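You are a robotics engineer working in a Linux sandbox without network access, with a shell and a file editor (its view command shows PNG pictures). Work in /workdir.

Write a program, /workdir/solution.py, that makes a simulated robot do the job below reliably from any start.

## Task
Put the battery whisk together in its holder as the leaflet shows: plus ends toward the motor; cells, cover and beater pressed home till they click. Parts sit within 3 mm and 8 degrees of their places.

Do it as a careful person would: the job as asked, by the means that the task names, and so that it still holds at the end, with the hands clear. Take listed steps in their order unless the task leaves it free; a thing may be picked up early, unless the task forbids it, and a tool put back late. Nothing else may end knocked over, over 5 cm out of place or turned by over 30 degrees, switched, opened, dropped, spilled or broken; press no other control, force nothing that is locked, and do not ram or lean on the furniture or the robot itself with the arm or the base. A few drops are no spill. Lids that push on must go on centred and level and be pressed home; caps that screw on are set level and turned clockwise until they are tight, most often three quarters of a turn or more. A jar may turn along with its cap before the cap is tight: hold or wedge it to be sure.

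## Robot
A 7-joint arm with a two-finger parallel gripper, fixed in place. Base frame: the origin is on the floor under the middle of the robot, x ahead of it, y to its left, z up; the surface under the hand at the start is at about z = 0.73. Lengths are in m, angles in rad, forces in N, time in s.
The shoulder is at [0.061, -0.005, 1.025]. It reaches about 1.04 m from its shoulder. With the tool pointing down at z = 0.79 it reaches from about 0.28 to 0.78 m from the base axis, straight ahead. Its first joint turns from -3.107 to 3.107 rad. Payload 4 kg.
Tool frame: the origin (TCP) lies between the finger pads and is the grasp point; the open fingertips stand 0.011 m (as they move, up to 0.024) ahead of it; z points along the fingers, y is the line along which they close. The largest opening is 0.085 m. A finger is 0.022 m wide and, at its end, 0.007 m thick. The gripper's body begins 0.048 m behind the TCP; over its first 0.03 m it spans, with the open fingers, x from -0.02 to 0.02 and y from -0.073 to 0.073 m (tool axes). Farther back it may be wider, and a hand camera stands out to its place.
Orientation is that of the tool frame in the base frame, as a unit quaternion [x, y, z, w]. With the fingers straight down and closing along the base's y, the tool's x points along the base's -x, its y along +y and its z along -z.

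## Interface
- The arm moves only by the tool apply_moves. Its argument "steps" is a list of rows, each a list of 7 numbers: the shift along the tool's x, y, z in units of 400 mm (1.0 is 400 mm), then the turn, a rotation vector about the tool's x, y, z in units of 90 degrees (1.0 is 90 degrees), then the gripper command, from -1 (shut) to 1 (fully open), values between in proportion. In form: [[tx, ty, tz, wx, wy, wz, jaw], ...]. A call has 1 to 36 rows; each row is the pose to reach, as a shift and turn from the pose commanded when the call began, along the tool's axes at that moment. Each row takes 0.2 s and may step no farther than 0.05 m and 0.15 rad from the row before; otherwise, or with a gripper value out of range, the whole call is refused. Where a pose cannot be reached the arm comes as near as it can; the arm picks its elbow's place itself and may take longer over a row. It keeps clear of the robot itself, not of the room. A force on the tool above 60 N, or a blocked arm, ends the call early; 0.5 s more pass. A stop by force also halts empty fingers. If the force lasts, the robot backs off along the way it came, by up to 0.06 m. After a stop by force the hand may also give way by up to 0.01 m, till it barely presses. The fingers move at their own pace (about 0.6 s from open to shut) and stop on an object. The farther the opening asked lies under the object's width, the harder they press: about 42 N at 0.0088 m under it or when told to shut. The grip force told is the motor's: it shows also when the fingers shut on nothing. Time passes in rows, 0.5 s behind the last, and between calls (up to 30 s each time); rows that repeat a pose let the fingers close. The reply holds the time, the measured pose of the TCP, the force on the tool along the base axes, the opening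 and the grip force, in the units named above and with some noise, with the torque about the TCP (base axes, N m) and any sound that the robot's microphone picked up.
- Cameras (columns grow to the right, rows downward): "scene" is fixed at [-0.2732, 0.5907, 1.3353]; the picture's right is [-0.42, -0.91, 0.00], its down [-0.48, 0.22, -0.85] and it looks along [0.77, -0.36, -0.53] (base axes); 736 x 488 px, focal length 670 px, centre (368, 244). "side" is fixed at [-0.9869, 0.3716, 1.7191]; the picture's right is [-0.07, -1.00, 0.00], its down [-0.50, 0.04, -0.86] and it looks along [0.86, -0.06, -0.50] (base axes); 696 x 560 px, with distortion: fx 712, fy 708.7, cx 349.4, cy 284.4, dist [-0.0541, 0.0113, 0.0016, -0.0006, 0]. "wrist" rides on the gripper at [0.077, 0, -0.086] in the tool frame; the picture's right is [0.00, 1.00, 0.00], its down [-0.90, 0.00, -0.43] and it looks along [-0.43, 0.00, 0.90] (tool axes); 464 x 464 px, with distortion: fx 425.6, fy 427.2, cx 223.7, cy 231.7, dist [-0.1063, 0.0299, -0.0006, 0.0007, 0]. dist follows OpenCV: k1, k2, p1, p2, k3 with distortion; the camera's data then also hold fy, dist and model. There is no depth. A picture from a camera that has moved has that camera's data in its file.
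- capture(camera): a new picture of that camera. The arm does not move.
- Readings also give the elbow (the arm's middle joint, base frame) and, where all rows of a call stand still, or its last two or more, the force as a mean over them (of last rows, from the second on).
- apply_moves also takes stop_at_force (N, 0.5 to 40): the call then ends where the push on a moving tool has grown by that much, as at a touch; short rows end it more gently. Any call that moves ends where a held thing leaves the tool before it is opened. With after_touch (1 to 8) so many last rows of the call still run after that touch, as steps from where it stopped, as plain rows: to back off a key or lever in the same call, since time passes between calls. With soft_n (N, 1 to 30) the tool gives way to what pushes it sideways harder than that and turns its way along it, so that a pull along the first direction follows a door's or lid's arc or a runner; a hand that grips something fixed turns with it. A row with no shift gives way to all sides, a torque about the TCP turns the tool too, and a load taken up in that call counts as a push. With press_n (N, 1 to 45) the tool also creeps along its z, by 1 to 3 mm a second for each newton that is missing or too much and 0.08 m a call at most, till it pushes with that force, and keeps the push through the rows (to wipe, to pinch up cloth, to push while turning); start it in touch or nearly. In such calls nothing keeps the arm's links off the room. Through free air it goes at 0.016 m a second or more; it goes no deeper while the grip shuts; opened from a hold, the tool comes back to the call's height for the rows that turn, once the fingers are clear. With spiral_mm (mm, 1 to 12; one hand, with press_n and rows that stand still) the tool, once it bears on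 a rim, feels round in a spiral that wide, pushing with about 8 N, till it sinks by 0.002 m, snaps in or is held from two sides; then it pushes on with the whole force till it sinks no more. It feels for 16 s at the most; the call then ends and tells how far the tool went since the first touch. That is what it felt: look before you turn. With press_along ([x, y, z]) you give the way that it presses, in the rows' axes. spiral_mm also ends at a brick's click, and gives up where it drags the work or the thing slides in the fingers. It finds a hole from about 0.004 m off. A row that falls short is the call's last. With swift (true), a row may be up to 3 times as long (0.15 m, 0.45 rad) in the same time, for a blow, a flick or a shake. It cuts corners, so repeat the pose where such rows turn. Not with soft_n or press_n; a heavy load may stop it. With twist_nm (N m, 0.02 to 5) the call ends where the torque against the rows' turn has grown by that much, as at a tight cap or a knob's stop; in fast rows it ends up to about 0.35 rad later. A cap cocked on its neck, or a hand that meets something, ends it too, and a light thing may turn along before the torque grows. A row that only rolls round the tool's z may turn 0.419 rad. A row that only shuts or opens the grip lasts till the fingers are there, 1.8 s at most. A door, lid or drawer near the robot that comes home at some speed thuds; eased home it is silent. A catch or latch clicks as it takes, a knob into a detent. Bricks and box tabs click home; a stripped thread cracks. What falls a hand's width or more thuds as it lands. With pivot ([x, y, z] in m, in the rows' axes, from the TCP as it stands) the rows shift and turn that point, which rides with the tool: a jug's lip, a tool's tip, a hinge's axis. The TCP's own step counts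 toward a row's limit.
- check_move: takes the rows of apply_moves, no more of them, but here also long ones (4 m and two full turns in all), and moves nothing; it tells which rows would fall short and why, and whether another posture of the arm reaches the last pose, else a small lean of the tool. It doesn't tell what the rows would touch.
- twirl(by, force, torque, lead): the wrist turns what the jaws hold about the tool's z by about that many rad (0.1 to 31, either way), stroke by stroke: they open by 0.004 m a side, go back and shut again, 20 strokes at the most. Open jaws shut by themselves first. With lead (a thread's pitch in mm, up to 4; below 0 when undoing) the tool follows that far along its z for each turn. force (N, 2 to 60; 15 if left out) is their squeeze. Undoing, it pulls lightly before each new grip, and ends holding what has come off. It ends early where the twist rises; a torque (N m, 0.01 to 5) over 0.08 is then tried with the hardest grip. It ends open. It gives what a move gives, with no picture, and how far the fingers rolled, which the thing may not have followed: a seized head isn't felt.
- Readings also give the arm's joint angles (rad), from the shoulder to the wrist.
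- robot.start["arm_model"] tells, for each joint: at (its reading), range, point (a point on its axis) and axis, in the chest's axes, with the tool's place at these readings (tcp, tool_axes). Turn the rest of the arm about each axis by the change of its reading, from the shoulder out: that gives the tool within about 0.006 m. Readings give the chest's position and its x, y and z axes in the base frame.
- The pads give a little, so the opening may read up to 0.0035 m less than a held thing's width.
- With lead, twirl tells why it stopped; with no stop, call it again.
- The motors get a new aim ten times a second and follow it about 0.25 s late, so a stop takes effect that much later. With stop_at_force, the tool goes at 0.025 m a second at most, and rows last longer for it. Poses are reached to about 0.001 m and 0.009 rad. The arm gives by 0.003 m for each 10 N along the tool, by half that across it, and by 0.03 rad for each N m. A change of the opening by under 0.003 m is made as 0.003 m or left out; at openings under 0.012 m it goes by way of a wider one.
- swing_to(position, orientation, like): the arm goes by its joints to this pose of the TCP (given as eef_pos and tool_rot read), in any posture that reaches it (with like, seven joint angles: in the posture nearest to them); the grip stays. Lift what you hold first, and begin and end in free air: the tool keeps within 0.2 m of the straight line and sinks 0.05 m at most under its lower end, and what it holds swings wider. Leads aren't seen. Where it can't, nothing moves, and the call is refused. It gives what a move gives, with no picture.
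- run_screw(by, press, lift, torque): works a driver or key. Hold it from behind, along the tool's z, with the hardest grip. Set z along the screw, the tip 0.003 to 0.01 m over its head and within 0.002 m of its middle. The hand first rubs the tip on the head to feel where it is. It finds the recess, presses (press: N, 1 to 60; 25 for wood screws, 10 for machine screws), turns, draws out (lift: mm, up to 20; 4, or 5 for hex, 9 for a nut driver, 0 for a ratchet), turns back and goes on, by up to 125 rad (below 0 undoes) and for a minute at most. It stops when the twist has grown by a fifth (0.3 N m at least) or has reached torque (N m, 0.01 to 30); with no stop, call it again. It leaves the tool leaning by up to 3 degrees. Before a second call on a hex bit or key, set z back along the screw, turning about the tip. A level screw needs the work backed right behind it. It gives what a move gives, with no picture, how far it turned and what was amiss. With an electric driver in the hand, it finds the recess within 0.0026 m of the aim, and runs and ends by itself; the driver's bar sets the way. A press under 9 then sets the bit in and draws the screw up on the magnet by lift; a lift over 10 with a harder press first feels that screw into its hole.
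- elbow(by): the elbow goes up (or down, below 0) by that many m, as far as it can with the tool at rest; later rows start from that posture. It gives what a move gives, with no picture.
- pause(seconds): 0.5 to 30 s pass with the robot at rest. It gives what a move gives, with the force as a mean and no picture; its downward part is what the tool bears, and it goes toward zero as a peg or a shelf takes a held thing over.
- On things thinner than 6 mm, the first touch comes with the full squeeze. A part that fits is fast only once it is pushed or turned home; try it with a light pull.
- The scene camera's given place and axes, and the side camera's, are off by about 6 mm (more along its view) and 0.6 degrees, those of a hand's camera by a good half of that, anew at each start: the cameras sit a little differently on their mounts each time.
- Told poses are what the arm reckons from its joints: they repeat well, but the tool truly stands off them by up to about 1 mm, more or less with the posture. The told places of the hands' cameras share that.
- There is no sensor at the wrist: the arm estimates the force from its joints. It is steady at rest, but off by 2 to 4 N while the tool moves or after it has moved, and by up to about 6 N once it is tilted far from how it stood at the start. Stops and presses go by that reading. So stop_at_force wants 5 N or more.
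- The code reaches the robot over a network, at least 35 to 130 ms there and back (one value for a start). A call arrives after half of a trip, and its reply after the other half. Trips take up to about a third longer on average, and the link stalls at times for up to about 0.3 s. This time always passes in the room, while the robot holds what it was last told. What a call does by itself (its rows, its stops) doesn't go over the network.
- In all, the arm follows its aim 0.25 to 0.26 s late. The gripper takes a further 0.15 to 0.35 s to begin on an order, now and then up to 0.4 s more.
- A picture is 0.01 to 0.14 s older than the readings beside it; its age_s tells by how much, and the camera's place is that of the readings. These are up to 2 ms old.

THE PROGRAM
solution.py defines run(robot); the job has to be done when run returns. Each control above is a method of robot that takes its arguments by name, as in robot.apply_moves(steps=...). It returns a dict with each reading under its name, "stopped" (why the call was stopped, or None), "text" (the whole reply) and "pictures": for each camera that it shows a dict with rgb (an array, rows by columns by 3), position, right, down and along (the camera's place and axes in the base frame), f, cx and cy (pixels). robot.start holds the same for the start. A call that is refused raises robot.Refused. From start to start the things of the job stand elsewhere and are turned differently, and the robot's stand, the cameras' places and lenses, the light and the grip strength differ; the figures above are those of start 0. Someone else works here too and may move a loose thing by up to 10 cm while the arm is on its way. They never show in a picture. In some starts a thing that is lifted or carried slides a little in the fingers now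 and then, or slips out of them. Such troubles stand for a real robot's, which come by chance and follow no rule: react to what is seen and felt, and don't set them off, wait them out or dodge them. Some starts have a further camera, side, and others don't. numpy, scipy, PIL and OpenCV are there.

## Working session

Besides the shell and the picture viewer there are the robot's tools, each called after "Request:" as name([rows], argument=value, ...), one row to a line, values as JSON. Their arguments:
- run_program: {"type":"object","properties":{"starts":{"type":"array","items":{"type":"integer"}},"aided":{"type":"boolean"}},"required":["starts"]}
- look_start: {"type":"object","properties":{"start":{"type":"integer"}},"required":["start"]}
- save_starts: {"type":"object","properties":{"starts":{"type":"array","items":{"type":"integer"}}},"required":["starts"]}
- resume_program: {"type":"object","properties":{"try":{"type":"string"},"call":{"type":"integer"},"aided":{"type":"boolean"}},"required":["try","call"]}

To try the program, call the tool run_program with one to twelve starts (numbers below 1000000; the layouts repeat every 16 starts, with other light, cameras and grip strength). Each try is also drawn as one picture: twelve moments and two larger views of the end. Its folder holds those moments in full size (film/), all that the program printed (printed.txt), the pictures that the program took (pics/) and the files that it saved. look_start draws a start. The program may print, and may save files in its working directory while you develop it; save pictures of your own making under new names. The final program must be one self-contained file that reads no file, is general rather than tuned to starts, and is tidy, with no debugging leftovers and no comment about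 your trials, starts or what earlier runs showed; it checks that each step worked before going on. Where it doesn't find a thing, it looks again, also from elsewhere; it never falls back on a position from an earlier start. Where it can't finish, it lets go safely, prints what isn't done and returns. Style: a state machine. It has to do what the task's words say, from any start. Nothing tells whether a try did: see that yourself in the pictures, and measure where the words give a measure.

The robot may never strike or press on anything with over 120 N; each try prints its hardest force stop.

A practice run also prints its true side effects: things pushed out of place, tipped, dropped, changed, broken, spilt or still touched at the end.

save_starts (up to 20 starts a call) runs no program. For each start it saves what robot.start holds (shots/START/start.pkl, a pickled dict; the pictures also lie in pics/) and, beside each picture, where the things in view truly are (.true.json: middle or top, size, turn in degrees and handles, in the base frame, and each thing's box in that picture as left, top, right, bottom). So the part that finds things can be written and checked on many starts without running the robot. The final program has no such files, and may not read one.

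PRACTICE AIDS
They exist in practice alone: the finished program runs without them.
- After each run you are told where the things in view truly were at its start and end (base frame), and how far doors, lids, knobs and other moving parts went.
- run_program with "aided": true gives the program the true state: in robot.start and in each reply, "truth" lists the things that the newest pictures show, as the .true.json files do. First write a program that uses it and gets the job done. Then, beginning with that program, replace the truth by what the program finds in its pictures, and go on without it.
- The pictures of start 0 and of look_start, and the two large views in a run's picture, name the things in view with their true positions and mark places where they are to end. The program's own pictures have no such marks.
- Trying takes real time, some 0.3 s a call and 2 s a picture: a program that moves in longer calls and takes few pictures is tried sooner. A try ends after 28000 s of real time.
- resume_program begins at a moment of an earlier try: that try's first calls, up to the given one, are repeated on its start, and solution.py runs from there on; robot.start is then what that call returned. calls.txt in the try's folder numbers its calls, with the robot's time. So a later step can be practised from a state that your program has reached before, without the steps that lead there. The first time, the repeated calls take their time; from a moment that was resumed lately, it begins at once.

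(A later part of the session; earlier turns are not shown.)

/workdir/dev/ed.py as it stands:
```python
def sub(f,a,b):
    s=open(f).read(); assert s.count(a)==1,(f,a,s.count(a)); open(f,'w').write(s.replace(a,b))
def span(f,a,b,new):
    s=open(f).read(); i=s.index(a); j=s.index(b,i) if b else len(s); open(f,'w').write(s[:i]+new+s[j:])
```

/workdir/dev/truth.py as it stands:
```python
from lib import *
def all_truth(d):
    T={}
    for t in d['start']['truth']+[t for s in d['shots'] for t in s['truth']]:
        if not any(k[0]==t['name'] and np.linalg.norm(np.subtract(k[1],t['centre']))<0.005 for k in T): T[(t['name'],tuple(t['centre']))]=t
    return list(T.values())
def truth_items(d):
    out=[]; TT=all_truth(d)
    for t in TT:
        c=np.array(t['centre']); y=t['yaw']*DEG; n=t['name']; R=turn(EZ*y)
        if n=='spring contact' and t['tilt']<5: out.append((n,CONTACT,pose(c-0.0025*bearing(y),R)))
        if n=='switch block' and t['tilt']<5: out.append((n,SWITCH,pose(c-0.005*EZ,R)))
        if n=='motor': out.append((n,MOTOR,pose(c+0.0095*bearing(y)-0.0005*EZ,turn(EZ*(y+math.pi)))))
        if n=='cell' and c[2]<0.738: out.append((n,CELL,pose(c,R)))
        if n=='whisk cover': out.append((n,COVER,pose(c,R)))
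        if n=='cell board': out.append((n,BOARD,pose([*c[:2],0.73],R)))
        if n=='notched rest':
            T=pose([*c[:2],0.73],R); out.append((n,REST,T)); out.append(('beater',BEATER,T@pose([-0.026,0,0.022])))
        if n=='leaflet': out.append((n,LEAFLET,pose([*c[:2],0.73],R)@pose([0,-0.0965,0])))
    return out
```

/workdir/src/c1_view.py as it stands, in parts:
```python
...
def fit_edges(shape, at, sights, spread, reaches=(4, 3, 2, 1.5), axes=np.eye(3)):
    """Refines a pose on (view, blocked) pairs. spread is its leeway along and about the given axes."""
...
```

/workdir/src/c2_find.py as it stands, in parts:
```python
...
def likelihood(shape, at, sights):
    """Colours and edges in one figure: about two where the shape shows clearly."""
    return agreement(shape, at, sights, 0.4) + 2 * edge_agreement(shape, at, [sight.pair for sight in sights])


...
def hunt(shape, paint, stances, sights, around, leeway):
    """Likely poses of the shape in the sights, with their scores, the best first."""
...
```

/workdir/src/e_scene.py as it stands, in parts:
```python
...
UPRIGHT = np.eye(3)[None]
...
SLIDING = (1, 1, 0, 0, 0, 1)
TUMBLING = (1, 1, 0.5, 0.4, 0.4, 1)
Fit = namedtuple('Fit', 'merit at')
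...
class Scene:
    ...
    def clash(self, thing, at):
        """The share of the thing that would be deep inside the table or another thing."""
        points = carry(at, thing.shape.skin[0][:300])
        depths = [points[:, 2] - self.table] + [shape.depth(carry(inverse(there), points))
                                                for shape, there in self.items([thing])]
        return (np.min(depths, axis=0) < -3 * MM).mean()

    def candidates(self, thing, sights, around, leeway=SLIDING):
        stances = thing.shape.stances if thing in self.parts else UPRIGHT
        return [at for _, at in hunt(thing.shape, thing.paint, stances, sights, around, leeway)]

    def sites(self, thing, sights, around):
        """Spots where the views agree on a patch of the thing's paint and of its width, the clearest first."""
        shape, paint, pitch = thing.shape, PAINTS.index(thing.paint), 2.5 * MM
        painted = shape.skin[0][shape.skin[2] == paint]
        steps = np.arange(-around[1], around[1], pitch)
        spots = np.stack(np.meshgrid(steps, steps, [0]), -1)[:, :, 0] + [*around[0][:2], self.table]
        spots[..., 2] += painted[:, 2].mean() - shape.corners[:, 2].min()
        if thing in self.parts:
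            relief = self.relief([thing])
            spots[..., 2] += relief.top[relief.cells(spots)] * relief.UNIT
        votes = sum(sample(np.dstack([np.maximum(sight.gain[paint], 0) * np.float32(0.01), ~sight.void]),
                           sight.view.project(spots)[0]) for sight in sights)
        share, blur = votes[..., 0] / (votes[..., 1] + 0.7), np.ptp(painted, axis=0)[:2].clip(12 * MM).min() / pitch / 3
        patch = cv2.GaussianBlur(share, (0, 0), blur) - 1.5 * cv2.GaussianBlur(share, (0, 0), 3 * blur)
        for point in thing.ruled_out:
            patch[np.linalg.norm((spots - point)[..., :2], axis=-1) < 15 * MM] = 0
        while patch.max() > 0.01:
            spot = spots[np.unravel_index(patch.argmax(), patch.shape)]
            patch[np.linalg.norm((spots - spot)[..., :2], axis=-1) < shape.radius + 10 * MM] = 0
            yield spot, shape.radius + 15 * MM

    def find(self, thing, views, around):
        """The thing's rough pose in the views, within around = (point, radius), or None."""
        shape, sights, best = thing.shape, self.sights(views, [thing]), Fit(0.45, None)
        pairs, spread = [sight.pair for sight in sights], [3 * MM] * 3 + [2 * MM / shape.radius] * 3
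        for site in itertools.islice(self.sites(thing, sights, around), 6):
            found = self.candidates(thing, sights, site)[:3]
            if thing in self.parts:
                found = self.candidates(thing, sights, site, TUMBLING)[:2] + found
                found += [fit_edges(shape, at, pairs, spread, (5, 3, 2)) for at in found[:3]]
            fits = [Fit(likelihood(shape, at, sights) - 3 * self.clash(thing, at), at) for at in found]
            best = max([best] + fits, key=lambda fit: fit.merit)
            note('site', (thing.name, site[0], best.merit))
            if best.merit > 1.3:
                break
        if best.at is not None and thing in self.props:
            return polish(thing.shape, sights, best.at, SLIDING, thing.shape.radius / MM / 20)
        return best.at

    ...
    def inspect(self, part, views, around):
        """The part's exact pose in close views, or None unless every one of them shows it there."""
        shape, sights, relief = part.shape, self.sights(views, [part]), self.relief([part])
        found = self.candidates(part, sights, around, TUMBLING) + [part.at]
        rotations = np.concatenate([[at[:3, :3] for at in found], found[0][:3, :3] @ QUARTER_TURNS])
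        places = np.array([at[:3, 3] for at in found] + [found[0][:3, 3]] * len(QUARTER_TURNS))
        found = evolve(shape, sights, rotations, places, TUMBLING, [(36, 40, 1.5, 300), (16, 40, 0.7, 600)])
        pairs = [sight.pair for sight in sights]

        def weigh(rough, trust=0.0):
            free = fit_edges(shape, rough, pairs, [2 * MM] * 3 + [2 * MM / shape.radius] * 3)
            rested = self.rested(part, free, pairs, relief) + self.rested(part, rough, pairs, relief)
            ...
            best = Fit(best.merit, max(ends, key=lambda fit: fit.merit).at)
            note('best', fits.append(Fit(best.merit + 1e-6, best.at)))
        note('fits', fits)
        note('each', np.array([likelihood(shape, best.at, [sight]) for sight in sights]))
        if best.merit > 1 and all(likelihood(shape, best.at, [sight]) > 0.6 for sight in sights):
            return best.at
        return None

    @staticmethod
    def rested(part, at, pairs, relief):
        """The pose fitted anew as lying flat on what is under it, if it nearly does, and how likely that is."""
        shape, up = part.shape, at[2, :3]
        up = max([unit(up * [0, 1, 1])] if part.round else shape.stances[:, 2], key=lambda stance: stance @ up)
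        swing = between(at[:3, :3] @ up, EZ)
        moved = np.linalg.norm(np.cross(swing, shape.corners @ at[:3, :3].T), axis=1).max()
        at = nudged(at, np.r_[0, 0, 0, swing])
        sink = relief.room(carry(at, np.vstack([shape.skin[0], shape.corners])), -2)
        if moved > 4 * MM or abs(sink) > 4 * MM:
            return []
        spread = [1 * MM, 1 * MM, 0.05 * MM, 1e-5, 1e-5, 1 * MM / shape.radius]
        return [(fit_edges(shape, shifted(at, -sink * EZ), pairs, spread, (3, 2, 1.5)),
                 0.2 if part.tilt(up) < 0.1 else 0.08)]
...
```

View /workdir/view/o.png

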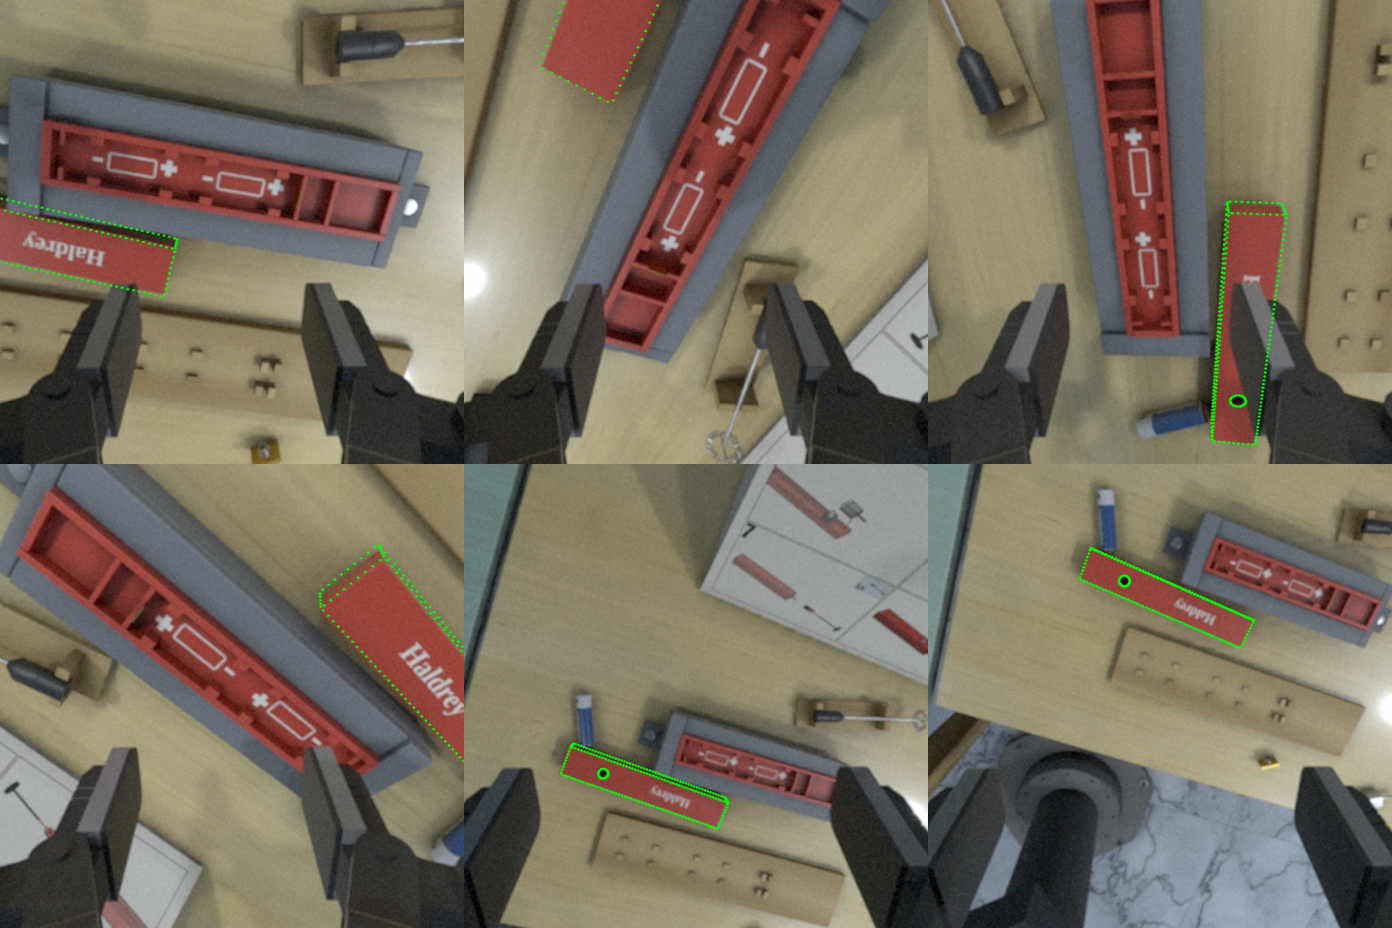

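```bash
cd /workdir && cat > /tmp/e.py <<'E'
from ed import *
F='src/e_scene.py'
span(F, "    def candidates(self", "    def sites(self", '''    @staticmethod
    def candidates(thing, sights, around, tumbled=False):
        stances, leeway = (thing.shape.stances, TUMBLING) if tumbled else (UPRIGHT, SLIDING)
        return [at for _, at in hunt(thing.shape, thing.paint, stances, sights, around, leeway)]

''')
sub(F, "self.candidates(thing, sights, site, TUMBLING)[:2] + found", "self.candidates(thing, sights, site, tumbled=True)[:3] + found")
sub(F, "for at in found[:3]]", "for at in found[:2] + found[3:5]]")
sub(F, "found = self.candidates(part, sights, around, TUMBLING) + [part.at]", "found = self.candidates(part, sights, around, tumbled=True) + [part.at]")
span(F, "            found = self.candidates(thing, sights, site)[:3]", "            fits = [Fit(likelihood(shape, at, sights) - 3 * self.clash(thing", '''            if thing in self.parts:
                found = self.candidates(thing, sights, site)[:2] + self.candidates(thing, sights, site, tumbled=True)[:2]
                found += [fit_edges(shape, at, pairs, spread, (5, 3, 2)) for at in found]
            else:
                found = self.candidates(thing, sights, site)[:4]
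''')
E
./py /tmp/e.py; (./py dev/w2.py '023*' > /tmp/o1 2>&1 & (./py dev/w2.py '021*71'; ./py dev/w2.py '023*81'; ./py dev/w2.py '022*84'; ./py dev/w2.py '014*') > /tmp/o2 2>&1; wait); cat /tmp/o1 /tmp/o2 | cut -c1-220; ./mk
```

```text
t80 16s 2599 cell 2/1.50; notc 0/1.17#1; spri 3/1.54#1; swit 2/1.48; moto 3/1.61; fron 2/2.21#1; rear 3/2.09#1; cove 2/1.50; beat 2/1.73#1
t81 16s 291 cell 1/1.38; notc 4/0.94; spri 2/1.35; swit 2/1.19; moto 1/1.31; fron 3/1.51; rear 2/1.45; cove 2/1.40; beat 3/1.51
t91 14s 255 cell 2/1.35; notc 2/1.10#3; spri 1/1.68; swit 1/1.70; moto 2/1.66; fron BAD 13/1.82; rear 2/1.64; cove 2/1.82; beat 0/1.77#1
t93 13s 222 cell 1/1.83; notc 2/1.31; spri 2/1.88; swit 1/2.00; moto 2/1.71; fron 1/1.82; rear 1/2.07; cove 2/1.94; beat 2/1.95#1
t94 12s 327 cell 3/1.52; notc 3/1.35#1; spri 3/1.65; swit 1/1.79; moto 3/1.64; fron 3/1.89; rear 2/1.87; cove 2/1.68; beat 2/1.75
t95 13s 1183 cell 2/1.63; notc 2/1.54; spri 2/1.76; swit 2/1.96; moto 2/1.75; fron 1/1.96; rear 3/1.94; cove 3/1.57; beat 6/1.72#1
t71 15s 2018 cell 2/1.59; notc 2/1.43; spri 3/1.68#1; swit 2/1.73; moto 2/1.70; fron 3/1.77; rear 2/1.75; cove 2/1.76; beat 2/1.75#1
t81 17s 305 cell 2/1.31; notc 3/1.00#1; spri 2/1.35; swit 3/1.18; moto 1/1.31; fron 3/1.52; rear 3/1.45; cove 2/1.40; beat 3/1.50
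t84 14s 1902 cell 1/1.67; notc 4/1.56; spri 2/1.77; swit 1/1.74; moto 3/1.52; fron 1/1.86; rear 2/1.76; cove 1/1.65; beat 2/1.86
t48 17s 885 cell 3/1.46; notc 3/1.16#1; spri 2/1.49; swit 3/1.53; moto 3/1.52; fron 2/2.14#1; rear 1/1.97#1; cove 2/1.31; beat 2/1.50#1
t49 14s 246 cell 1/1.69; notc 1/1.29; spri 1/1.94; swit 1/2.03; moto 2/1.67; fron 2/2.04; rear 2/2.20; cove 1/1.82; beat 1/1.91
t52 15s 2516 cell 2/1.28; notc 4/1.19; spri 3/1.52; swit 3/1.78; moto 4/1.56; fron 3/1.85; rear 2/1.76; cove 3/1.35; beat 4/1.69
t58 12s 695 cell 2/1.55; notc 2/1.09; spri 2/1.89; swit 2/1.79; moto 3/1.75; fron 3/1.81; rear 3/1.65; cove 2/1.74; beat 3/1.80#1
```

Request:
run_program(starts=[107,99,101,103,104,106], aided=true)

```text
start 107: the program ran to its end; ended at 442 s after 311 calls; force stops 0; side effects: none; picture: runs/025_start107/film.png
truly, at the start (base frame, m): spring contact middle [0.519, 0.493, 0.738], turned 178.0 degrees; switch block middle [0.366, 0.557, 0.742], turned 63.0 degrees; motor middle [0.415, 0.29, 0.738], turned 130.0 degrees; cell middle [0.293, 0.489, 0.745], turned -23.0 degrees; cell middle [0.236, 0.413, 0.737], turned 7.0 degrees; whisk cover middle [0.523, 0.665, 0.738], turned -107.0 degrees; beater middle [0.529, 0.349, 0.752], turned 170.0 degrees; cell board middle [0.31, 0.5, 0.737], turned -90.0 degrees
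truly, at the end (base frame, m): spring contact middle [0.424, 0.577, 0.764], turned -90.0 degrees; switch block middle [0.425, 0.46, 0.768], turned 90.0 degrees; motor middle [0.426, 0.429, 0.764], turned 91.0 degrees; cell middle [0.425, 0.495, 0.763], turned -90.0 degrees; cell middle [0.425, 0.546, 0.763], turned -90.0 degrees; whisk cover middle [0.425, 0.504, 0.767], turned -90.0 degrees; beater middle [0.426, 0.366, 0.761], turned 156.0 degrees; notched rest middle [0.528, 0.368, 0.741], turned -87.0 degrees; whisk shell middle [0.425, 0.504, 0.759], turned -90.0 degrees; cell board middle [0.31, 0.5, 0.737], turned -90.0 degrees; leaflet middle [0.679, 0.424, 0.863], turned -91.0 degrees; mill hopper middle [0.47, 0.04, 0.751], turned 90.0 degrees; hopper cover middle [0.34, 0.04, 0.741], turned 90.0 degrees
The whisk is put together.
calls 311 t 442.3 shots 59 cpu 62 tries [1, 1, 1, 1, 2, 1, 1] mishaps 0

start 99: the program ran to its end; ended at 478 s after 315 calls; force stops 0; side effects: none; picture: runs/025_start99/film.png
truly, at the start (base frame, m): spring contact middle [0.604, 0.449, 0.738], turned 61.0 degrees; switch block middle [0.586, 0.495, 0.742], turned -13.0 degrees; motor middle [0.59, 0.123, 0.738], turned 116.0 degrees; cell middle [0.677, 0.283, 0.737], turned 8.0 degrees; cell middle [0.409, 0.286, 0.737], turned -30.0 degrees; whisk cover middle [0.491, 0.545, 0.738], turned 30.0 degrees; beater middle [0.692, 0.393, 0.752], turned -136.0 degrees; lolly stick middle [0.163, 0.587, 0.789], turned -45.0 degrees; lolly stick middle [0.205, 0.629, 0.789], turned -45.0 degrees; lolly stick middle [0.099, 0.651, 0.789], turned -45.0 degrees; lolly stick middle [0.247, 0.672, 0.789], turned -45.0 degrees; slotted block middle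 [0.173, 0.661, 0.759], turned -45.0 degrees; lolly stick middle [0.141, 0.693, 0.789], turned -45.0 degrees; lolly stick middle [0.184, 0.735, 0.789], turned -45.0 degrees
truly, at the end (base frame, m): spring contact middle [0.529, 0.425, 0.764], turned -45.0 degrees; switch block middle [0.611, 0.343, 0.768], turned -45.0 degrees; motor middle [0.633, 0.321, 0.764], turned 135.0 degrees; cell middle [0.587, 0.368, 0.763], turned -44.0 degrees; cell middle [0.551, 0.404, 0.763], turned -45.0 degrees; whisk cover middle [0.581, 0.374, 0.767], turned -45.0 degrees; beater middle [0.678, 0.276, 0.76], turned -152.0 degrees; whisk shell middle [0.581, 0.374, 0.759], turned -45.0 degrees; notched rest middle [0.676, 0.404, 0.741], turned -33.0 degrees; cell board middle [0.502, 0.29, 0.737], turned -45.0 degrees; leaflet middle [0.81, 0.507, 0.863], turned -44.0 degrees; mill hopper middle [0.94, 0.078, 0.751], turned 135.0 degrees; hopper cover middle [0.849, -0.014, 0.741], turned 135.0 degrees
The whisk is put together.
calls 315 t 478.0 shots 57 cpu 69 tries [1, 1, 1, 1, 1, 1, 1] mishaps 0

start 101: the program ran to its end; ended at 453 s after 308 calls; force stops 0; side effects: none; picture: runs/025_start101/film.png
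truly, at the start (base frame, m): spring contact middle [0.388, 0.331, 0.738], turned 166.0 degrees; switch block middle [0.349, 0.384, 0.742], turned 34.0 degrees; motor middle [0.502, 0.112, 0.738], turned 141.0 degrees; cell middle [0.493, 0.237, 0.737], turned 134.0 degrees; cell middle [0.566, 0.212, 0.737], turned 76.0 degrees; whisk cover middle [0.406, 0.577, 0.738], turned -51.0 degrees; beater middle [0.623, 0.302, 0.752], turned -150.0 degrees; cell board middle [0.361, 0.29, 0.737], turned -45.0 degrees; whisk shell middle [0.439, 0.374, 0.759], turned -45.0 degrees; notched rest middle [0.61, 0.316, 0.741], turned -47.0 degrees; hopper cover middle [0.707, -0.014, 0.741], turned 135.0 degrees
truly, at the end (base frame, m): spring contact middle [0.387, 0.425, 0.764], turned -45.0 degrees; switch block middle [0.47, 0.343, 0.768], turned -45.0 degrees; motor middle [0.492, 0.321, 0.764], turned 135.0 degrees; cell middle [0.41, 0.403, 0.763], turned -45.0 degrees; cell middle [0.446, 0.368, 0.763], turned -45.0 degrees; whisk cover middle [0.439, 0.374, 0.767], turned -45.0 degrees; beater middle [0.537, 0.276, 0.76], turned 82.0 degrees; notched rest middle [0.61, 0.316, 0.741], turned -47.0 degrees; whisk shell middle [0.439, 0.374, 0.759], turned -45.0 degrees; cell board middle [0.361, 0.29, 0.737], turned -45.0 degrees; leaflet middle [0.657, 0.529, 0.863], turned -45.0 degrees; mill hopper middle [0.799, 0.078, 0.751], turned 135.0 degrees; hopper cover middle [0.707, -0.014, 0.741], turned 135.0 degrees
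The whisk is put together.
calls 308 t 453.0 shots 56 cpu 53 tries [1, 1, 1, 1, 1, 1, 1] mishaps 0

start 103: the program ran to its end; ended at 494 s after 350 calls; force stops 0; side effects: none; picture: runs/025_start103/film.png
truly, at the start (base frame, m): spring contact middle [0.564, 0.168, 0.738], turned 170.0 degrees; switch block middle [0.573, 0.352, 0.742], turned 68.0 degrees; motor middle [0.542, 0.258, 0.738], turned 172.0 degrees; cell middle [0.489, 0.311, 0.737], turned -21.0 degrees; cell middle [0.479, 0.159, 0.737], turned 119.0 degrees; whisk cover middle [0.46, 0.552, 0.738], turned -50.0 degrees; beater middle [0.627, 0.403, 0.752], turned -141.0 degrees; cell board middle [0.361, 0.361, 0.737], turned -45.0 degrees; whisk shell middle [0.439, 0.445, 0.759], turned -45.0 degrees; notched rest middle [0.612, 0.415, 0.741], turned -38.0 degrees
truly, at the end (base frame, m): spring contact middle [0.387, 0.496, 0.764], turned -45.0 degrees; switch block middle [0.469, 0.414, 0.768], turned -46.0 degrees; motor middle [0.492, 0.392, 0.764], turned 135.0 degrees; cell middle [0.445, 0.438, 0.763], turned -45.0 degrees; cell middle [0.409, 0.474, 0.763], turned -45.0 degrees; whisk cover middle [0.439, 0.445, 0.767], turned -45.0 degrees; beater middle [0.538, 0.348, 0.761], turned 163.0 degrees; notched rest middle [0.612, 0.415, 0.741], turned -38.0 degrees; whisk shell middle [0.439, 0.445, 0.759], turned -45.0 degrees; cell board middle [0.361, 0.361, 0.737], turned -45.0 degrees; leaflet middle [0.63, 0.6, 0.863], turned -45.0 degrees; mill hopper middle [0.799, 0.148, 0.751], turned 135.0 degrees; hopper cover middle [0.707, 0.057, 0.741], turned 135.0 degrees
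The whisk is put together.
calls 350 t 494.3 shots 63 cpu 62 tries [3, 1, 1, 1, 1, 1, 1] mishaps 1

start 104: the program ran to its end; ended at 494 s after 336 calls; force stops 0; side effects: none; picture: runs/025_start104/film.png
truly, at the start (base frame, m): spring contact middle [0.368, 0.26, 0.738], turned 92.0 degrees; switch block middle [0.626, 0.119, 0.742], turned -93.0 degrees; motor middle [0.591, 0.169, 0.738], turned 170.0 degrees; cell middle [0.645, 0.22, 0.737], turned 72.0 degrees; cell middle [0.439, 0.225, 0.741], turned 56.0 degrees; whisk cover middle [0.337, 0.453, 0.738], turned 52.0 degrees; beater middle [0.657, 0.351, 0.752], turned -150.0 degrees
truly, at the end (base frame, m): spring contact middle [0.458, 0.425, 0.764], turned -45.0 degrees; switch block middle [0.541, 0.343, 0.768], turned 135.0 degrees; motor middle [0.563, 0.321, 0.764], turned 135.0 degrees; cell middle [0.516, 0.368, 0.763], turned -45.0 degrees; cell middle [0.48, 0.403, 0.763], turned -45.0 degrees; whisk cover middle [0.51, 0.374, 0.767], turned -45.0 degrees; beater middle [0.608, 0.276, 0.761], turned 120.0 degrees; notched rest middle [0.644, 0.366, 0.741], turned -48.0 degrees; whisk shell middle [0.51, 0.374, 0.759], turned -45.0 degrees; cell board middle [0.458, 0.286, 0.737], turned -52.0 degrees; leaflet middle [0.688, 0.54, 0.863], turned -40.0 degrees; mill hopper middle [0.87, 0.078, 0.751], turned 135.0 degrees; hopper cover middle [0.778, -0.014, 0.741], turned 135.0 degrees
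The whisk is put together.
calls 336 t 493.5 shots 60 cpu 57 tries [1, 1, 1, 1, 1, 1, 1] mishaps 0

start 106: the program ran to its end; ended at 628 s after 419 calls; force stops 0; side effects: none; picture: runs/025_start106/film.png
truly, at the start (base frame, m): spring contact middle [0.631, 0.314, 0.735], turned 117.0 degrees; switch block middle [0.336, 0.413, 0.75], turned -5.0 degrees; motor middle [0.707, 0.218, 0.738], turned 155.0 degrees; cell middle [0.374, 0.306, 0.737], turned 157.0 degrees; cell middle [0.479, 0.4, 0.737], turned -174.0 degrees; whisk cover middle [0.456, 0.599, 0.738], turned 74.0 degrees; beater middle [0.699, 0.33, 0.752], turned -154.0 degrees; cell board middle [0.452, 0.35, 0.737], turned -40.0 degrees; whisk shell middle [0.545, 0.409, 0.759], turned -45.0 degrees; notched rest middle [0.687, 0.345, 0.741], turned -51.0 degrees; leaflet middle [0.828, 0.45, 0.863], turned -51.0 degrees
truly, at the end (base frame, m): spring contact middle [0.494, 0.461, 0.764], turned -45.0 degrees; switch block middle [0.576, 0.378, 0.768], turned 135.0 degrees; motor middle [0.598, 0.356, 0.764], turned 135.0 degrees; cell middle [0.515, 0.439, 0.763], turned -45.0 degrees; cell middle [0.551, 0.403, 0.763], turned -45.0 degrees; whisk cover middle [0.545, 0.409, 0.767], turned -45.0 degrees; beater middle [0.642, 0.31, 0.76], turned -153.0 degrees; notched rest middle [0.687, 0.345, 0.741], turned -51.0 degrees; whisk shell middle [0.545, 0.409, 0.759], turned -45.0 degrees; leaflet middle [0.828, 0.45, 0.863], turned -51.0 degrees; cell board middle [0.452, 0.35, 0.737], turned -40.0 degrees; mill hopper middle [0.905, 0.113, 0.751], turned 135.0 degrees; hopper cover middle [0.813, 0.021, 0.741], turned 135.0 degrees
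The whisk is put together.
calls 419 t 628.3 shots 76 cpu 67 tries [5, 1, 1, 1, 1, 1, 1] mishaps 0
```

```bash
cd /workdir && f(){ echo "== $1"; cut -c1-200 runs/$1/log.txt | grep -v "^   each\|^   ends\|offset\|CHOOSE\|shell\|hover" | sed -n "$2"; }; f 025_start106 6,62p; f 025_start103 6,40p; for r in runs/02[235]*/log.txt; do echo $r $(awk '/ SEAT | PUSH_ON | PARK /{if(n>1)printf "%s:%d ",p,n; n=0; p=$3"-"$4} /^   load/{n++} END{if(n>1)printf "%s:%d",p,n}' $r) $(grep -c spiral $r); done
```

```text
== 025_start106
#42 s14 LOCATE spring contact
   fit 2.05 rival 2.03 at [129.8  -7.5 -18.9] up [-0.75  0.02  0.66] yaw 164
#49 s16 GRIP spring contact
   plan ('cost 10.38 width 19 open 35 lean 19', [-0.0, 0.0, 22.5], [0.0, 0.0, 1.0], '', 'bite 1.00')
#53 s17 LOCATE spring contact
   fit -0.71 rival -0.71 at [129.5  -7.6 -19. ] up [-0.73  0.   -0.68] yaw 163
   fit -0.77 rival -0.78 at [129.4  -7.4 -19. ] up [-0.73  0.   -0.68] yaw 162
#64 s20 SEARCH spring contact
#71 s22 LOCATE spring contact
   fit 2.30 rival 2.29 at [175.8 -94.1 -18.2] up [-0.76  0.   -0.66] yaw -71
#77 s24 GRIP spring contact
   plan ('cost 18.26 width 19 open 35 lean 11', [-2.5, 0.0, 22.8], [-1.0, 0.0, 0.0], '', 'bite 1.00')
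   arrived True [0.2 -0.0 0.0 | -0.2 -0.0 0.2]
   gap (0.0188, 36.2, array([1. , 1.2, 0.7]))
#85 s25 PARK spring contact
   load 2.21 [-0.5 -0.0 0.2 | 0.0 -0.9 -0.0] 1.66 [-4.9 0.0 7.1 | -0.0 1.8 0.0] 2.01 [-0.5 -0.0 0.2 | 0.2 -0.9 0.0] gap 0.0188
   parked [0.2 -0.1 -0.5 | -0.4 0.1 0.0]
#98 s26 LOCATE spring contact
   fit 1.98 rival 1.88 at [168.8 -84.7 -18.7] up [-1. -0. -0.] yaw -43
#105 s28 GRIP spring contact
   plan ('cost 12.26 width 19 open 35 lean 45', [-1.2, 0.0, 23.6], [0.0, 0.0, 1.0], 'graze', 'bite 1.00')
   arrived True [0.2 -0.8 -0.4 | -0.1 -0.2 -0.1]
   gap (0.0192, 31.9, array([-0.5,  2.5,  3.2]))
#113 s29 PARK spring contact
   load 1.99 [0.2 0.0 0.1 | -0.0 0.9 0.0] 1.40 [-6.8 0.0 9.6 | -0.0 1.8 0.0] 2.04 [0.1 0.0 0.1 | -2.2 0.4 -0.0] gap 0.0192
   parked [0.4 -0.6 -0.5 | -0.1 -0.3 -0.2]
#126 s30 LOCATE spring contact
   fit 2.51 rival 2.19 at [141.1 -85.  -17.2] up [-0.  0.  1.] yaw 131
#133 s32 GRIP spring contact
   plan ('cost 1.07 width 3 open 19 lean 15', [0.1, 0.0, 28.7], None, '', 'bite 1.00')
   arrived True [-0.1 -0.1 -0.2 | 0.1 -0.1 0.3]
   gap (0.0032, 34.9, array([ 1.4, -0.2,  0.8]))
#141 s33 SEAT spring contact
   load 1.05 [-0.5 -0.1 -0.0 | 0.0 0.0 -0.0] 1.00 [-2.2 0.0 -2.2 | 0.0 -15.7 -0.0] 1.29 [-0.5 -0.3 -0.0 | 2.5 -0.0 0.0] gap 0.0032
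   sink 0.009 True [0.2 -0.3 0.2 | -0.0 -0.1 -0.2] [-0.14  1.41 -0.8 ]
   sink 0.0035 True [-0.2 -0.1 -0.3 | 0.0 0.0 -0.2] [-0.07  1.06 -0.1 ]
   sink 0 True [-0.1 -0.2 0.3 | 0.0 0.0 -0.2] [0.07 1.06 0.3 ]
#155 s34 CHECK spring contact
   fit 1.83 rival 1.51 at [-75.2   0.3   8. ] up [-0.  0.  1.] yaw -0
#162 s36 LOCATE switch block
   fit 2.08 rival 1.68 at [-150.6 -145.9  -10. ] up [-0.01  0.    1.  ] yaw 40
#168 s38 GRIP switch block
   plan ('cost 0.03 width 20 open 36 lean 0', [0.0, 0.0, 24.3], None, '', 'bite 1.00')
   arrived True [0.0 -0.4 -0.3 | -0.1 -0.1 -0.0]
   gap (0.02, 36.5, array([0.7, 0.6, 1.4]))
#176 s39 SEAT switch block
   load 2.39 [-0.5 -0.0 -0.0 | -0.0 -0.7 0.0] 1.55 [-5.0 0.0 7.3 | -0.0 2.8 0.0] gap 0.02
   sink 0.009 True [0.1 0.1 0.2 | 0.1 -0.0 -0.0] [0.14 0.71 1.3 ]
   sink 0.0035 True [0.2 0.3 0.2 | 0.1 -0.0 -0.0] [ 0.21 -0.35  1.1 ]
   sink 0 True [0.2 0.2 0.9 | 0.1 -0.0 -0.0] [-0.08 -0.49  2.4 ]
#186 s40 CHECK switch block
   fit 2.13 rival 1.57 at [43.2  0.7  8.7] up [0.   0.01 1.  ] yaw 1
#194 s42 LOCATE motor
   fit 1.88 rival 1.52 at [240.  -22.2 -17. ] up [-0.01 -0.06  1.  ] yaw 9
   fit 2.06 rival 0.20 at [119.9  57.1  -4.1] up [ 0.    0.9  -0.44] yaw -6
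#200 s44 GRIP motor
   plan ('cost 0.01 width 20 open 36 lean 3', [0.0, 0.0, 20.9], None, '', 'bite 1.00')
== 025_start103
#42 s14 LOCATE spring contact
   fit 2.07 rival 2.03 at [ 286.2 -106.4  -17.2] up [-0. -0.  1.] yaw -145
#48 s16 GRIP spring contact
   plan ('cost 0.48 width 3 open 19 lean 15', [0.1, 0.0, 28.7], None, '', 'bite 1.00')
   arrived True [0.2 0.1 -0.0 | 0.0 -0.0 -0.2]
   gap (0.0032, 34.3, array([ 0.3, -0.9, -0.6]))
#56 s17 SEAT spring contact
   #57 apply_moves stopped in row 4: the held thing left the tool; the commanded pose is now the measured one None  [0.5675, 0.1748, 0.8375] [-0.3, -0.9, -2.6] [0.955, 1.059, 1.096, 1.328, -0.667, 1.3
#57 s17 RECOVER spring contact
#58 s17 LOCATE spring contact
   #62 elbow None None REACH [0.5671, 0.1828, 0.8183] [0.0, 0.2, -2.1] [0.37, 0.773, 0.044, 1.478, -0.038, 0.89, -2.082]
   fit 2.01 rival 2.00 at [270.8 -88.5 -15.3] up [-0.01  1.   -0.01] yaw -134
   fit 1.45 rival 1.45 at [195.5 -63.9 -18. ] up [ 0.  0. -1.] yaw 27
#66 s19 GRIP spring contact
   plan ('cost 11.26 width 3 open 19 lean 46', [-0.3, 0.0, 28.8], [0.0, 0.0, 1.0], '', 'bite 1.00')
   arrived True [-0.1 -0.4 0.3 | 0.3 -0.0 0.1]
   gap (0.0032, 34.1, array([-0.5,  0.5, -1.5]))
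#74 s20 PARK spring contact
   load 1.99 [0.2 0.0 0.0 | 0.0 0.1 0.0] 1.70 [-2.7 0.0 2.9 | 0.0 -11.4 0.0] 1.79 [0.2 0.0 0.0 | -0.1 0.1 0.0] gap 0.0032
   parked [-0.6 -0.1 -1.7 | -0.0 0.1 0.0]
#87 s21 LOCATE spring contact
   fit 2.23 rival 1.92 at [254.6 -83.9 -17.4] up [-0. -0.  1.] yaw -165
   fit 1.86 rival 1.86 at [195.2 -64.  -18. ] up [ 0. -0.  1.] yaw 27
#94 s23 GRIP spring contact
   plan ('cost 0.59 width 3 open 19 lean 15', [-0.1, 0.0, 28.7], None, '', 'bite 1.00')
   arrived True [-0.5 0.2 0.1 | -0.4 0.1 -0.2]
   gap (0.0032, 33.8, array([-0.3,  0.9, -0.5]))
#102 s24 SEAT spring contact
   load 1.91 [0.0 0.0 0.0 | -0.0 0.9 0.0] 1.31 [-0.9 0.0 1.6 | 0.0 -22.1 0.0] 1.87 [0.0 0.1 -0.0 | -1.5 0.9 0.0] gap 0.0032
   sink 0.009 True [0.0 -0.0 0.2 | 0.0 -0.1 0.1] [-0.64  0.64  0.59]
   sink 0.0035 True [-0.4 -0.0 -0.0 | 0.1 -0.0 -0.4] [-0.28  0.71 -0.01]
   sink 0 True [0.0 -0.3 0.1 | 0.1 -0.0 -0.4] [0.   0.71 0.79]
#115 s25 CHECK spring contact
   #122 elbow None None REACH [0.4028, 0.4953, 0.8435] [0.8, 0.5, -1.0] [0.841, 0.892, -0.258, 1.162, 0.225, 1.114, 1.986]
   fit 1.79 rival 1.49 at [-75.6  -0.2   8. ] up [-0. -0.  1.] yaw 0
runs/022_start82/log.txt 0
runs/022_start84/log.txt SEAT-spring:2 SEAT-rear:4 0
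runs/022_start86/log.txt 0
runs/022_start89/log.txt 0
runs/022_start90/log.txt 0
runs/022_start92/log.txt 0
runs/023_start80/log.txt 0
runs/023_start81/log.txt SEAT-spring:2 SEAT-cover:2 0
runs/023_start91/log.txt 0
runs/023_start93/log.txt SEAT-spring:2 0
runs/023_start94/log.txt 0
runs/023_start95/log.txt 0
runs/025_start101/log.txt 0
runs/025_start103/log.txt 0
runs/025_start104/log.txt SEAT-spring:2 SEAT-cover:2 0
runs/025_start106/log.txt 0
runs/025_start107/log.txt 0
runs/025_start99/log.txt SEAT-cover:2 0
```

```bash
cd /workdir && g(){ echo "== $1 $2"; awk -v p="$2" '/^#/{on=($0 ~ "(SEAT|PRESS|CHECK) " p)} on' runs/$1/log.txt | cut -c1-170 | grep -v "each\|ends\|fit\|elbow"; }; g 022_start84 rear; g 023_start81 cover; g 025_start104 cover; g 025_start99 cover; g 022_start84 spring; g 023_start93 spring; g 025_start104 spring
```

```text
== 022_start84 rear
#208 s42 SEAT rear cell
   load 1.29 [0.6 0.0 0.2 | -0.0 0.6 0.0] 1.00 [-6.6 -0.0 7.7 | -0.0 -2.9 0.0] gap 0.0135
   shell [-0.1 -0.2 0.0 | 0.0 0.0 0.0]
   sink 0.009 True [0.1 0.1 -0.1 | 0.1 0.2 0.1] [-3.1   0.82  1.19]
   sink 0.0035 True [0.6 0.6 3.7 | -0.0 -0.1 0.1] [-1.61  0.22  7.  ]
   load 1.27 [0.6 0.0 -0.4 | -0.0 -1.6 0.0] 1.00 [-5.4 0.1 2.2 | -0.0 8.0 -0.0] gap 0.0135
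   shell [-0.4 0.1 -0.0 | 0.0 -0.0 -0.1]
   sink 0.009 True [-0.2 0.2 0.2 | -0.1 0.1 0.2] [-2.1  -0.49  0.5 ]
   sink 0.0035 True [0.9 0.9 3.2 | 0.3 -0.1 -0.4] [-0.71 -1.18  5.4 ]
   load 1.37 [0.1 -0.0 -0.2 | 0.0 -0.3 0.0] 1.00 [-5.5 0.0 2.0 | -0.0 9.9 -0.0] gap 0.0135
   shell [-0.2 0.2 -0.0 | 0.0 -0.0 -0.0]
   sink 0.009 True [0.0 -0.1 -0.3 | 0.3 0.2 0.1] [-1.09  2.3  -0.01]
   sink 0.0035 True [0.9 0.8 3.7 | 0.2 -0.1 -0.0] [-0.31  0.32  6.1 ]
   load 1.44 [0.1 -0.0 -0.2 | -0.0 0.0 0.0] 1.00 [-8.3 0.0 6.4 | -0.0 4.9 -0.0] gap 0.0135
   shell [0.0 0.4 0.0 | 0.0 -0.0 -0.1]
   sink 0.009 True [-0.1 -0.2 -0.6 | -0.3 0.1 0.0] [-3.    0.41  1.19]
   sink 0.0035 True [0.6 0.4 0.9 | 0.4 0.2 0.0] [-2.9   0.11  1.2 ]
#243 s46 PRESS rear cell
   press (20, array([-2.1, -1.2,  6.5]), np.float64(-0.0013697116492097372), [])
   #248 apply_moves None snap  [0.0539, 0.5763, 0.7929] [-1.1, -4.8, 19.3] [1.21, 1.03, -0.764, 1.316, 0.733, 1.079, 1.077]
   press (30, array([-1.1, -4.8, 19.3]), np.float64(-0.0017697116492096931), ['snap'])
   press ('end', array([-1.1, -4.8, 19.3]), np.float64(-0.0017697116492096931), [])
#249 s46 CHECK rear cell
   offset [1.2 -0.0 -0.1 | -0.0 -0.1 0.3]
== 023_start81 cover
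#281 s58 SEAT cover
   load 1.08 [-0.0 0.3 0.2 | 0.0 -0.0 0.3] 1.18 [1.1 -0.1 -3.3 | -0.0 4.2 0.1] gap 0.0281
   shell [0.0 0.3 -0.0 | 0.0 -0.0 -0.0]
   sink 0.017 True [-0.4 0.1 0.4 | 0.2 0.1 -0.1] [0.99 0.15 3.2 ]
   sink 0.0115 True [0.1 0.7 1.3 | 0.0 0.1 0.1] [-0.34 -1.21  5.4 ]
   sink 0.0085 True [-0.1 0.5 1.3 | -0.1 0.1 -0.0] [ 0.22 -0.64  6.1 ]
   sink 0.0055 True [0.1 0.3 1.6 | -0.1 0.1 0.1] [ 0.71 -0.42  6.6 ]
   load 1.55 [0.1 0.4 0.4 | 0.0 -0.1 0.2] 1.32 [-0.7 0.1 -1.8 | 0.0 3.3 0.2] gap 0.0281
   shell [-0.2 0.2 -0.0 | 0.0 0.0 0.0]
   sink 0.017 True [0.1 -0.2 0.2 | 0.1 0.1 0.1] [ 0.37 -1.48 -1.1 ]
   sink 0.0115 True [0.1 -0.3 -0.4 | 0.0 0.0 0.1] [ 0.29 -0.56  0.2 ]
   sink 0.0085 True [0.2 -0.3 -0.1 | 0.1 -0.1 0.1] [ 0.71 -0.7   0.9 ]
   sink 0.0055 True [0.3 0.1 0.3 | 0.2 -0.0 0.2] [ 0.64 -0.77  0.1 ]
   sink 0.0025 True [0.1 0.5 1.0 | 0.1 -0.2 0.1] [-0.84 -1.    1.9 ]
#305 s60 PRESS cover
   press (20, array([-2.4, -2.2,  7.4]), np.float64(0.0016752327350140206), [])
   press (30, array([-7.3, -6.5, 20.7]), np.float64(0.0011752327350140757), [])
   #312 apply_moves None snap  [0.5812, 0.445, 0.7987] [-10.1, -9.5, 29.3] [0.78, 1.148, 0.246, 0.723, -0.23, 1.285, 1.735]
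   press (42, array([-10.1,  -9.5,  29.3]), np.float64(-0.0001247672649860032), ['snap'])
   press ('end', array([-10.1,  -9.5,  29.3]), np.float64(-0.0001247672649860032), [])
#313 s60 CHECK cover
   offset [0.4 0.3 4.1 | 0.1 0.0 0.0]
== 025_start104 cover
#256 s50 SEAT cover
   load 2.21 [-0.1 0.0 0.2 | -0.0 -0.1 0.3] 1.00 [0.9 0.1 3.6 | 0.0 5.3 -0.0] gap 0.028
   shell [-0.1 0.0 0.0 | 0.0 -0.0 -0.0]
   sink 0.017 True [-0.7 0.2 -0.3 | 0.0 -0.2 0.1] [-0.    1.71  2.09]
   sink 0.0115 True [0.7 -0.2 -0.2 | 0.0 0.2 -0.4] [-1.84  1.99  2.49]
   sink 0.0085 True [0.9 -0.1 -0.3 | 0.0 0.2 -0.4] [-2.05  2.06  2.09]
   sink 0.0055 True [0.4 0.4 1.8 | 0.0 0.5 -0.3] [-0.99  1.72  4.39]
   load 2.37 [-0.0 -0.0 -0.1 | -0.0 -0.0 0.0] 1.00 [2.0 -0.0 3.5 | -0.0 4.5 -0.0] gap 0.028
   shell [-0.1 0.0 -0.0 | 0.0 -0.0 -0.0]
   sink 0.017 True [-0.3 0.5 -1.0 | 0.3 -0.4 0.1] [-0.92  0.51  3.2 ]
   sink 0.0115 True [-0.0 -0.8 0.4 | -0.1 0.2 -0.4] [-1.27  1.14  2.49]
   sink 0.0085 True [0.3 -0.5 -0.2 | -0.1 0.2 -0.4] [-1.13  1.43  3.49]
   sink 0.0055 True [0.3 -0.4 1.0 | 0.0 0.2 -0.4] [-0.99  1.43  3.29]
   sink 0.0025 True [0.4 -0.5 0.2 | -0.1 0.2 -0.4] [-0.36  2.21  3.09]
#282 s52 PRESS cover
   press (20, array([ 0.2, -0.5,  7.3]), np.float64(0.001813377994862142), [])
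   press (30, array([-1.2, -1.8, 19.2]), np.float64(0.001213377994862208), [])
   #289 apply_moves None snap  [0.511, 0.3742, 0.7986] [-6.2, -5.6, 30.7] [0.939, 0.932, 0.494, 1.299, -0.466, 1.025, -1.161]
   press (42, array([-6.2, -5.6, 30.7]), np.float64(-0.00018662200513785976), ['snap'])
   press ('end', array([-6.2, -5.6, 30.7]), np.float64(-0.00018662200513785976), [])
#290 s52 CHECK cover
   offset [0.5 -0.0 -0.2 | -0.1 0.3 -0.1]
== 025_start99 cover
#239 s47 SEAT cover
   load 2.36 [-0.2 0.0 0.2 | 0.0 0.2 0.1] 1.00 [-1.6 -0.1 5.9 | -0.0 1.2 -0.2] gap 0.0281
   shell [0.2 -0.0 0.0 | -0.0 -0.0 0.0]
   sink 0.017 True [-0.0 0.1 0.2 | 0.3 0.1 -0.2] [ 0.56 -1.7  -1.29]
   sink 0.0115 True [0.3 -0.6 -0.5 | -0.4 -0.0 0.3] [ 0.   0.7 -1.7]
   sink 0.0085 True [0.2 -0.2 0.4 | -0.3 0.1 0.3] [0.28 0.57 1.  ]
   sink 0.0055 True [-0.2 -0.0 2.3 | -0.2 0.5 0.3] [-1.2   0.52  3.7 ]
   load 2.48 [0.0 -0.0 0.1 | -0.0 0.2 -0.0] 1.53 [0.7 0.0 0.5 | 0.0 -1.0 0.0] gap 0.0281
   shell [0.5 -0.1 0.0 | -0.0 -0.0 0.0]
   sink 0.017 True [-0.3 0.3 0.1 | 0.1 -0.5 -0.2] [ 0.07 -0.07 -0.8 ]
   sink 0.0115 True [0.0 -0.1 0.3 | -0.3 -0.0 -0.3] [ 0.28 -2.13 -1.29]
   sink 0.0085 True [-0.1 0.1 -0.0 | -0.3 -0.0 -0.3] [-0.43 -1.41  0.01]
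   sink 0.0055 True [0.0 0.2 -0.1 | -0.3 -0.0 -0.3] [-0.64 -1.34  0.01]
   sink 0.0025 True [0.4 0.2 1.8 | -0.2 -0.2 -0.3] [-0.28 -1.12  1.61]
#265 s49 PRESS cover
   press (20, array([-2.6, -0.3,  6.9]), np.float64(0.0018942151839773658), [])
   press (30, array([-6.6, -3.6, 19.7]), np.float64(0.0013942151839774208), [])
   #271 apply_moves None snap  [0.582, 0.3744, 0.7989] [-11.3, -6.0, 29.7] [0.803, 1.042, 0.45, 1.019, -0.428, 1.155, -1.175]
   press (42, array([-11.3,  -6. ,  29.7]), np.float64(9.421518397745299e-05), ['snap'])
   press ('end', array([-11.3,  -6. ,  29.7]), np.float64(9.421518397745299e-05), [])
#272 s49 CHECK cover
   offset [0.9 0.6 -0.3 | 0.1 0.6 -0.1]
== 022_start84 spring
#55 s17 SEAT spring contact
   load 1.71 [-0.4 0.0 0.0 | -0.0 0.3 0.0] 1.07 [-4.2 0.0 6.3 | -0.0 -9.0 0.0] 1.69 [-0.4 0.3 -0.0 | -1.6 0.3 0.0] gap 0.0032
   shell [-0.1 0.6 -0.0 | 0.0 0.0 0.0]
   sink 0.009 True [0.0 -0.5 0.4 | -0.2 0.0 -0.2] [-2.9   0.51  0.79]
   sink 0.0035 True [0.7 0.6 2.8 | -0.1 -0.0 0.2] [-3.11 -0.97  6.8 ]
   load 1.61 [-0.0 0.0 0.0 | -0.0 -0.0 0.0] 1.00 [-4.2 0.0 4.5 | -0.0 5.7 0.0] 1.59 [-0.1 0.0 0.0 | -2.5 -0.2 -0.0] gap 0.0032
   shell [-0.0 0.7 -0.0 | 0.0 -0.0 0.0]
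   sink 0.009 True [0.1 0.4 -0.5 | -0.0 0.1 0.4] [-0.39  1.9   0.59]
   sink 0.0035 True [0.2 0.0 0.9 | -0.0 0.0 -0.2] [-0.8   1.41  2.2 ]
   sink 0 True [0.2 0.2 0.8 | -0.0 0.0 -0.2] [-1.8   0.61  1.5 ]
#77 s19 CHECK spring contact
   offset [-0.1 0.6 -0.0 | -0.1 -0.1 -0.2]
== 023_start93 spring
#57 s17 SEAT spring contact
   load 2.05 [-0.1 -0.1 -0.0 | 0.0 0.4 -0.0] 1.64 [-2.5 -0.1 4.2 | 0.0 0.6 -0.0] 1.92 [-0.1 -0.1 -0.0 | -0.0 0.2 -0.0] gap 0.0031
   shell [-0.0 0.2 0.0 | -0.0 0.0 0.0]
   sink 0.009 True [0.6 0.0 -0.8 | 0.1 0.2 -0.0] [ 0.49  0.07 -0.6 ]
   sink 0.0035 True [-0.9 0.7 2.8 | 0.1 -0.3 0.0] [1.14 0.44 3.  ]
   load 1.45 [0.0 -0.1 0.0 | 0.0 -0.2 -0.0] 1.00 [-3.8 -0.0 5.9 | 0.0 0.4 -0.0] 1.38 [0.0 -0.2 0.0 | 0.8 -0.1 -0.0] gap 0.0031
   shell [0.0 -0.1 0.0 | -0.0 0.0 -0.0]
   sink 0.009 True [-0.1 0.2 0.3 | 0.2 -0.5 -0.1] [ 0.28  0.57 -0.  ]
   sink 0.0035 True [0.3 0.5 0.2 | -0.0 0.2 -0.0] [0.57 0.85 0.59]
   sink 0 True [0.5 -0.0 -0.1 | -0.1 0.2 -0.0] [1.49 0.65 1.89]
#79 s19 CHECK spring contact
   offset [-0.2 -0.1 0.0 | -0.3 0.1 0.0]
== 025_start104 spring
#62 s19 SEAT spring contact
   load 1.81 [0.8 0.0 0.0 | -0.0 1.1 0.0] 1.21 [-4.2 -0.0 9.4 | 0.0 1.2 -0.0] 1.69 [0.8 0.2 0.0 | -1.6 1.1 -0.0] gap 0.0032
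   shell [-0.2 -0.1 -0.0 | 0.0 0.0 0.0]
   sink 0.009 True [0.5 -0.1 -0.2 | -0.4 0.4 -0.1] [-1.2   1.07  2.79]
   sink 0.0035 True [-0.0 0.3 4.2 | 0.0 -0.3 0.1] [-1.13  0.89  8.6 ]
   load 1.56 [-0.2 -0.0 -0.0 | 0.0 -0.7 -0.0] 1.22 [-2.5 -0.0 3.2 | 0.0 -6.5 -0.0] 1.55 [-0.2 -0.0 -0.0 | 1.1 -0.7 -0.0] gap 0.0032
   shell [-0.2 -0.4 0.0 | 0.0 0.0 0.0]
   sink 0.009 True [0.0 0.2 0.4 | -0.2 -0.1 0.0] [-0.57  0.44  2.3 ]
   sink 0.0035 True [-0.1 -0.1 -1.0 | -0.1 0.4 -0.4] [-1.56  0.15  1.8 ]
   sink 0 True [-0.1 -0.2 0.5 | 0.0 0.3 -0.4] [-1.35  1.08  4.29]
#82 s21 CHECK spring contact
   offset [-0.5 -1.5 -0.0 | -0.3 -0.0 -0.8]
```

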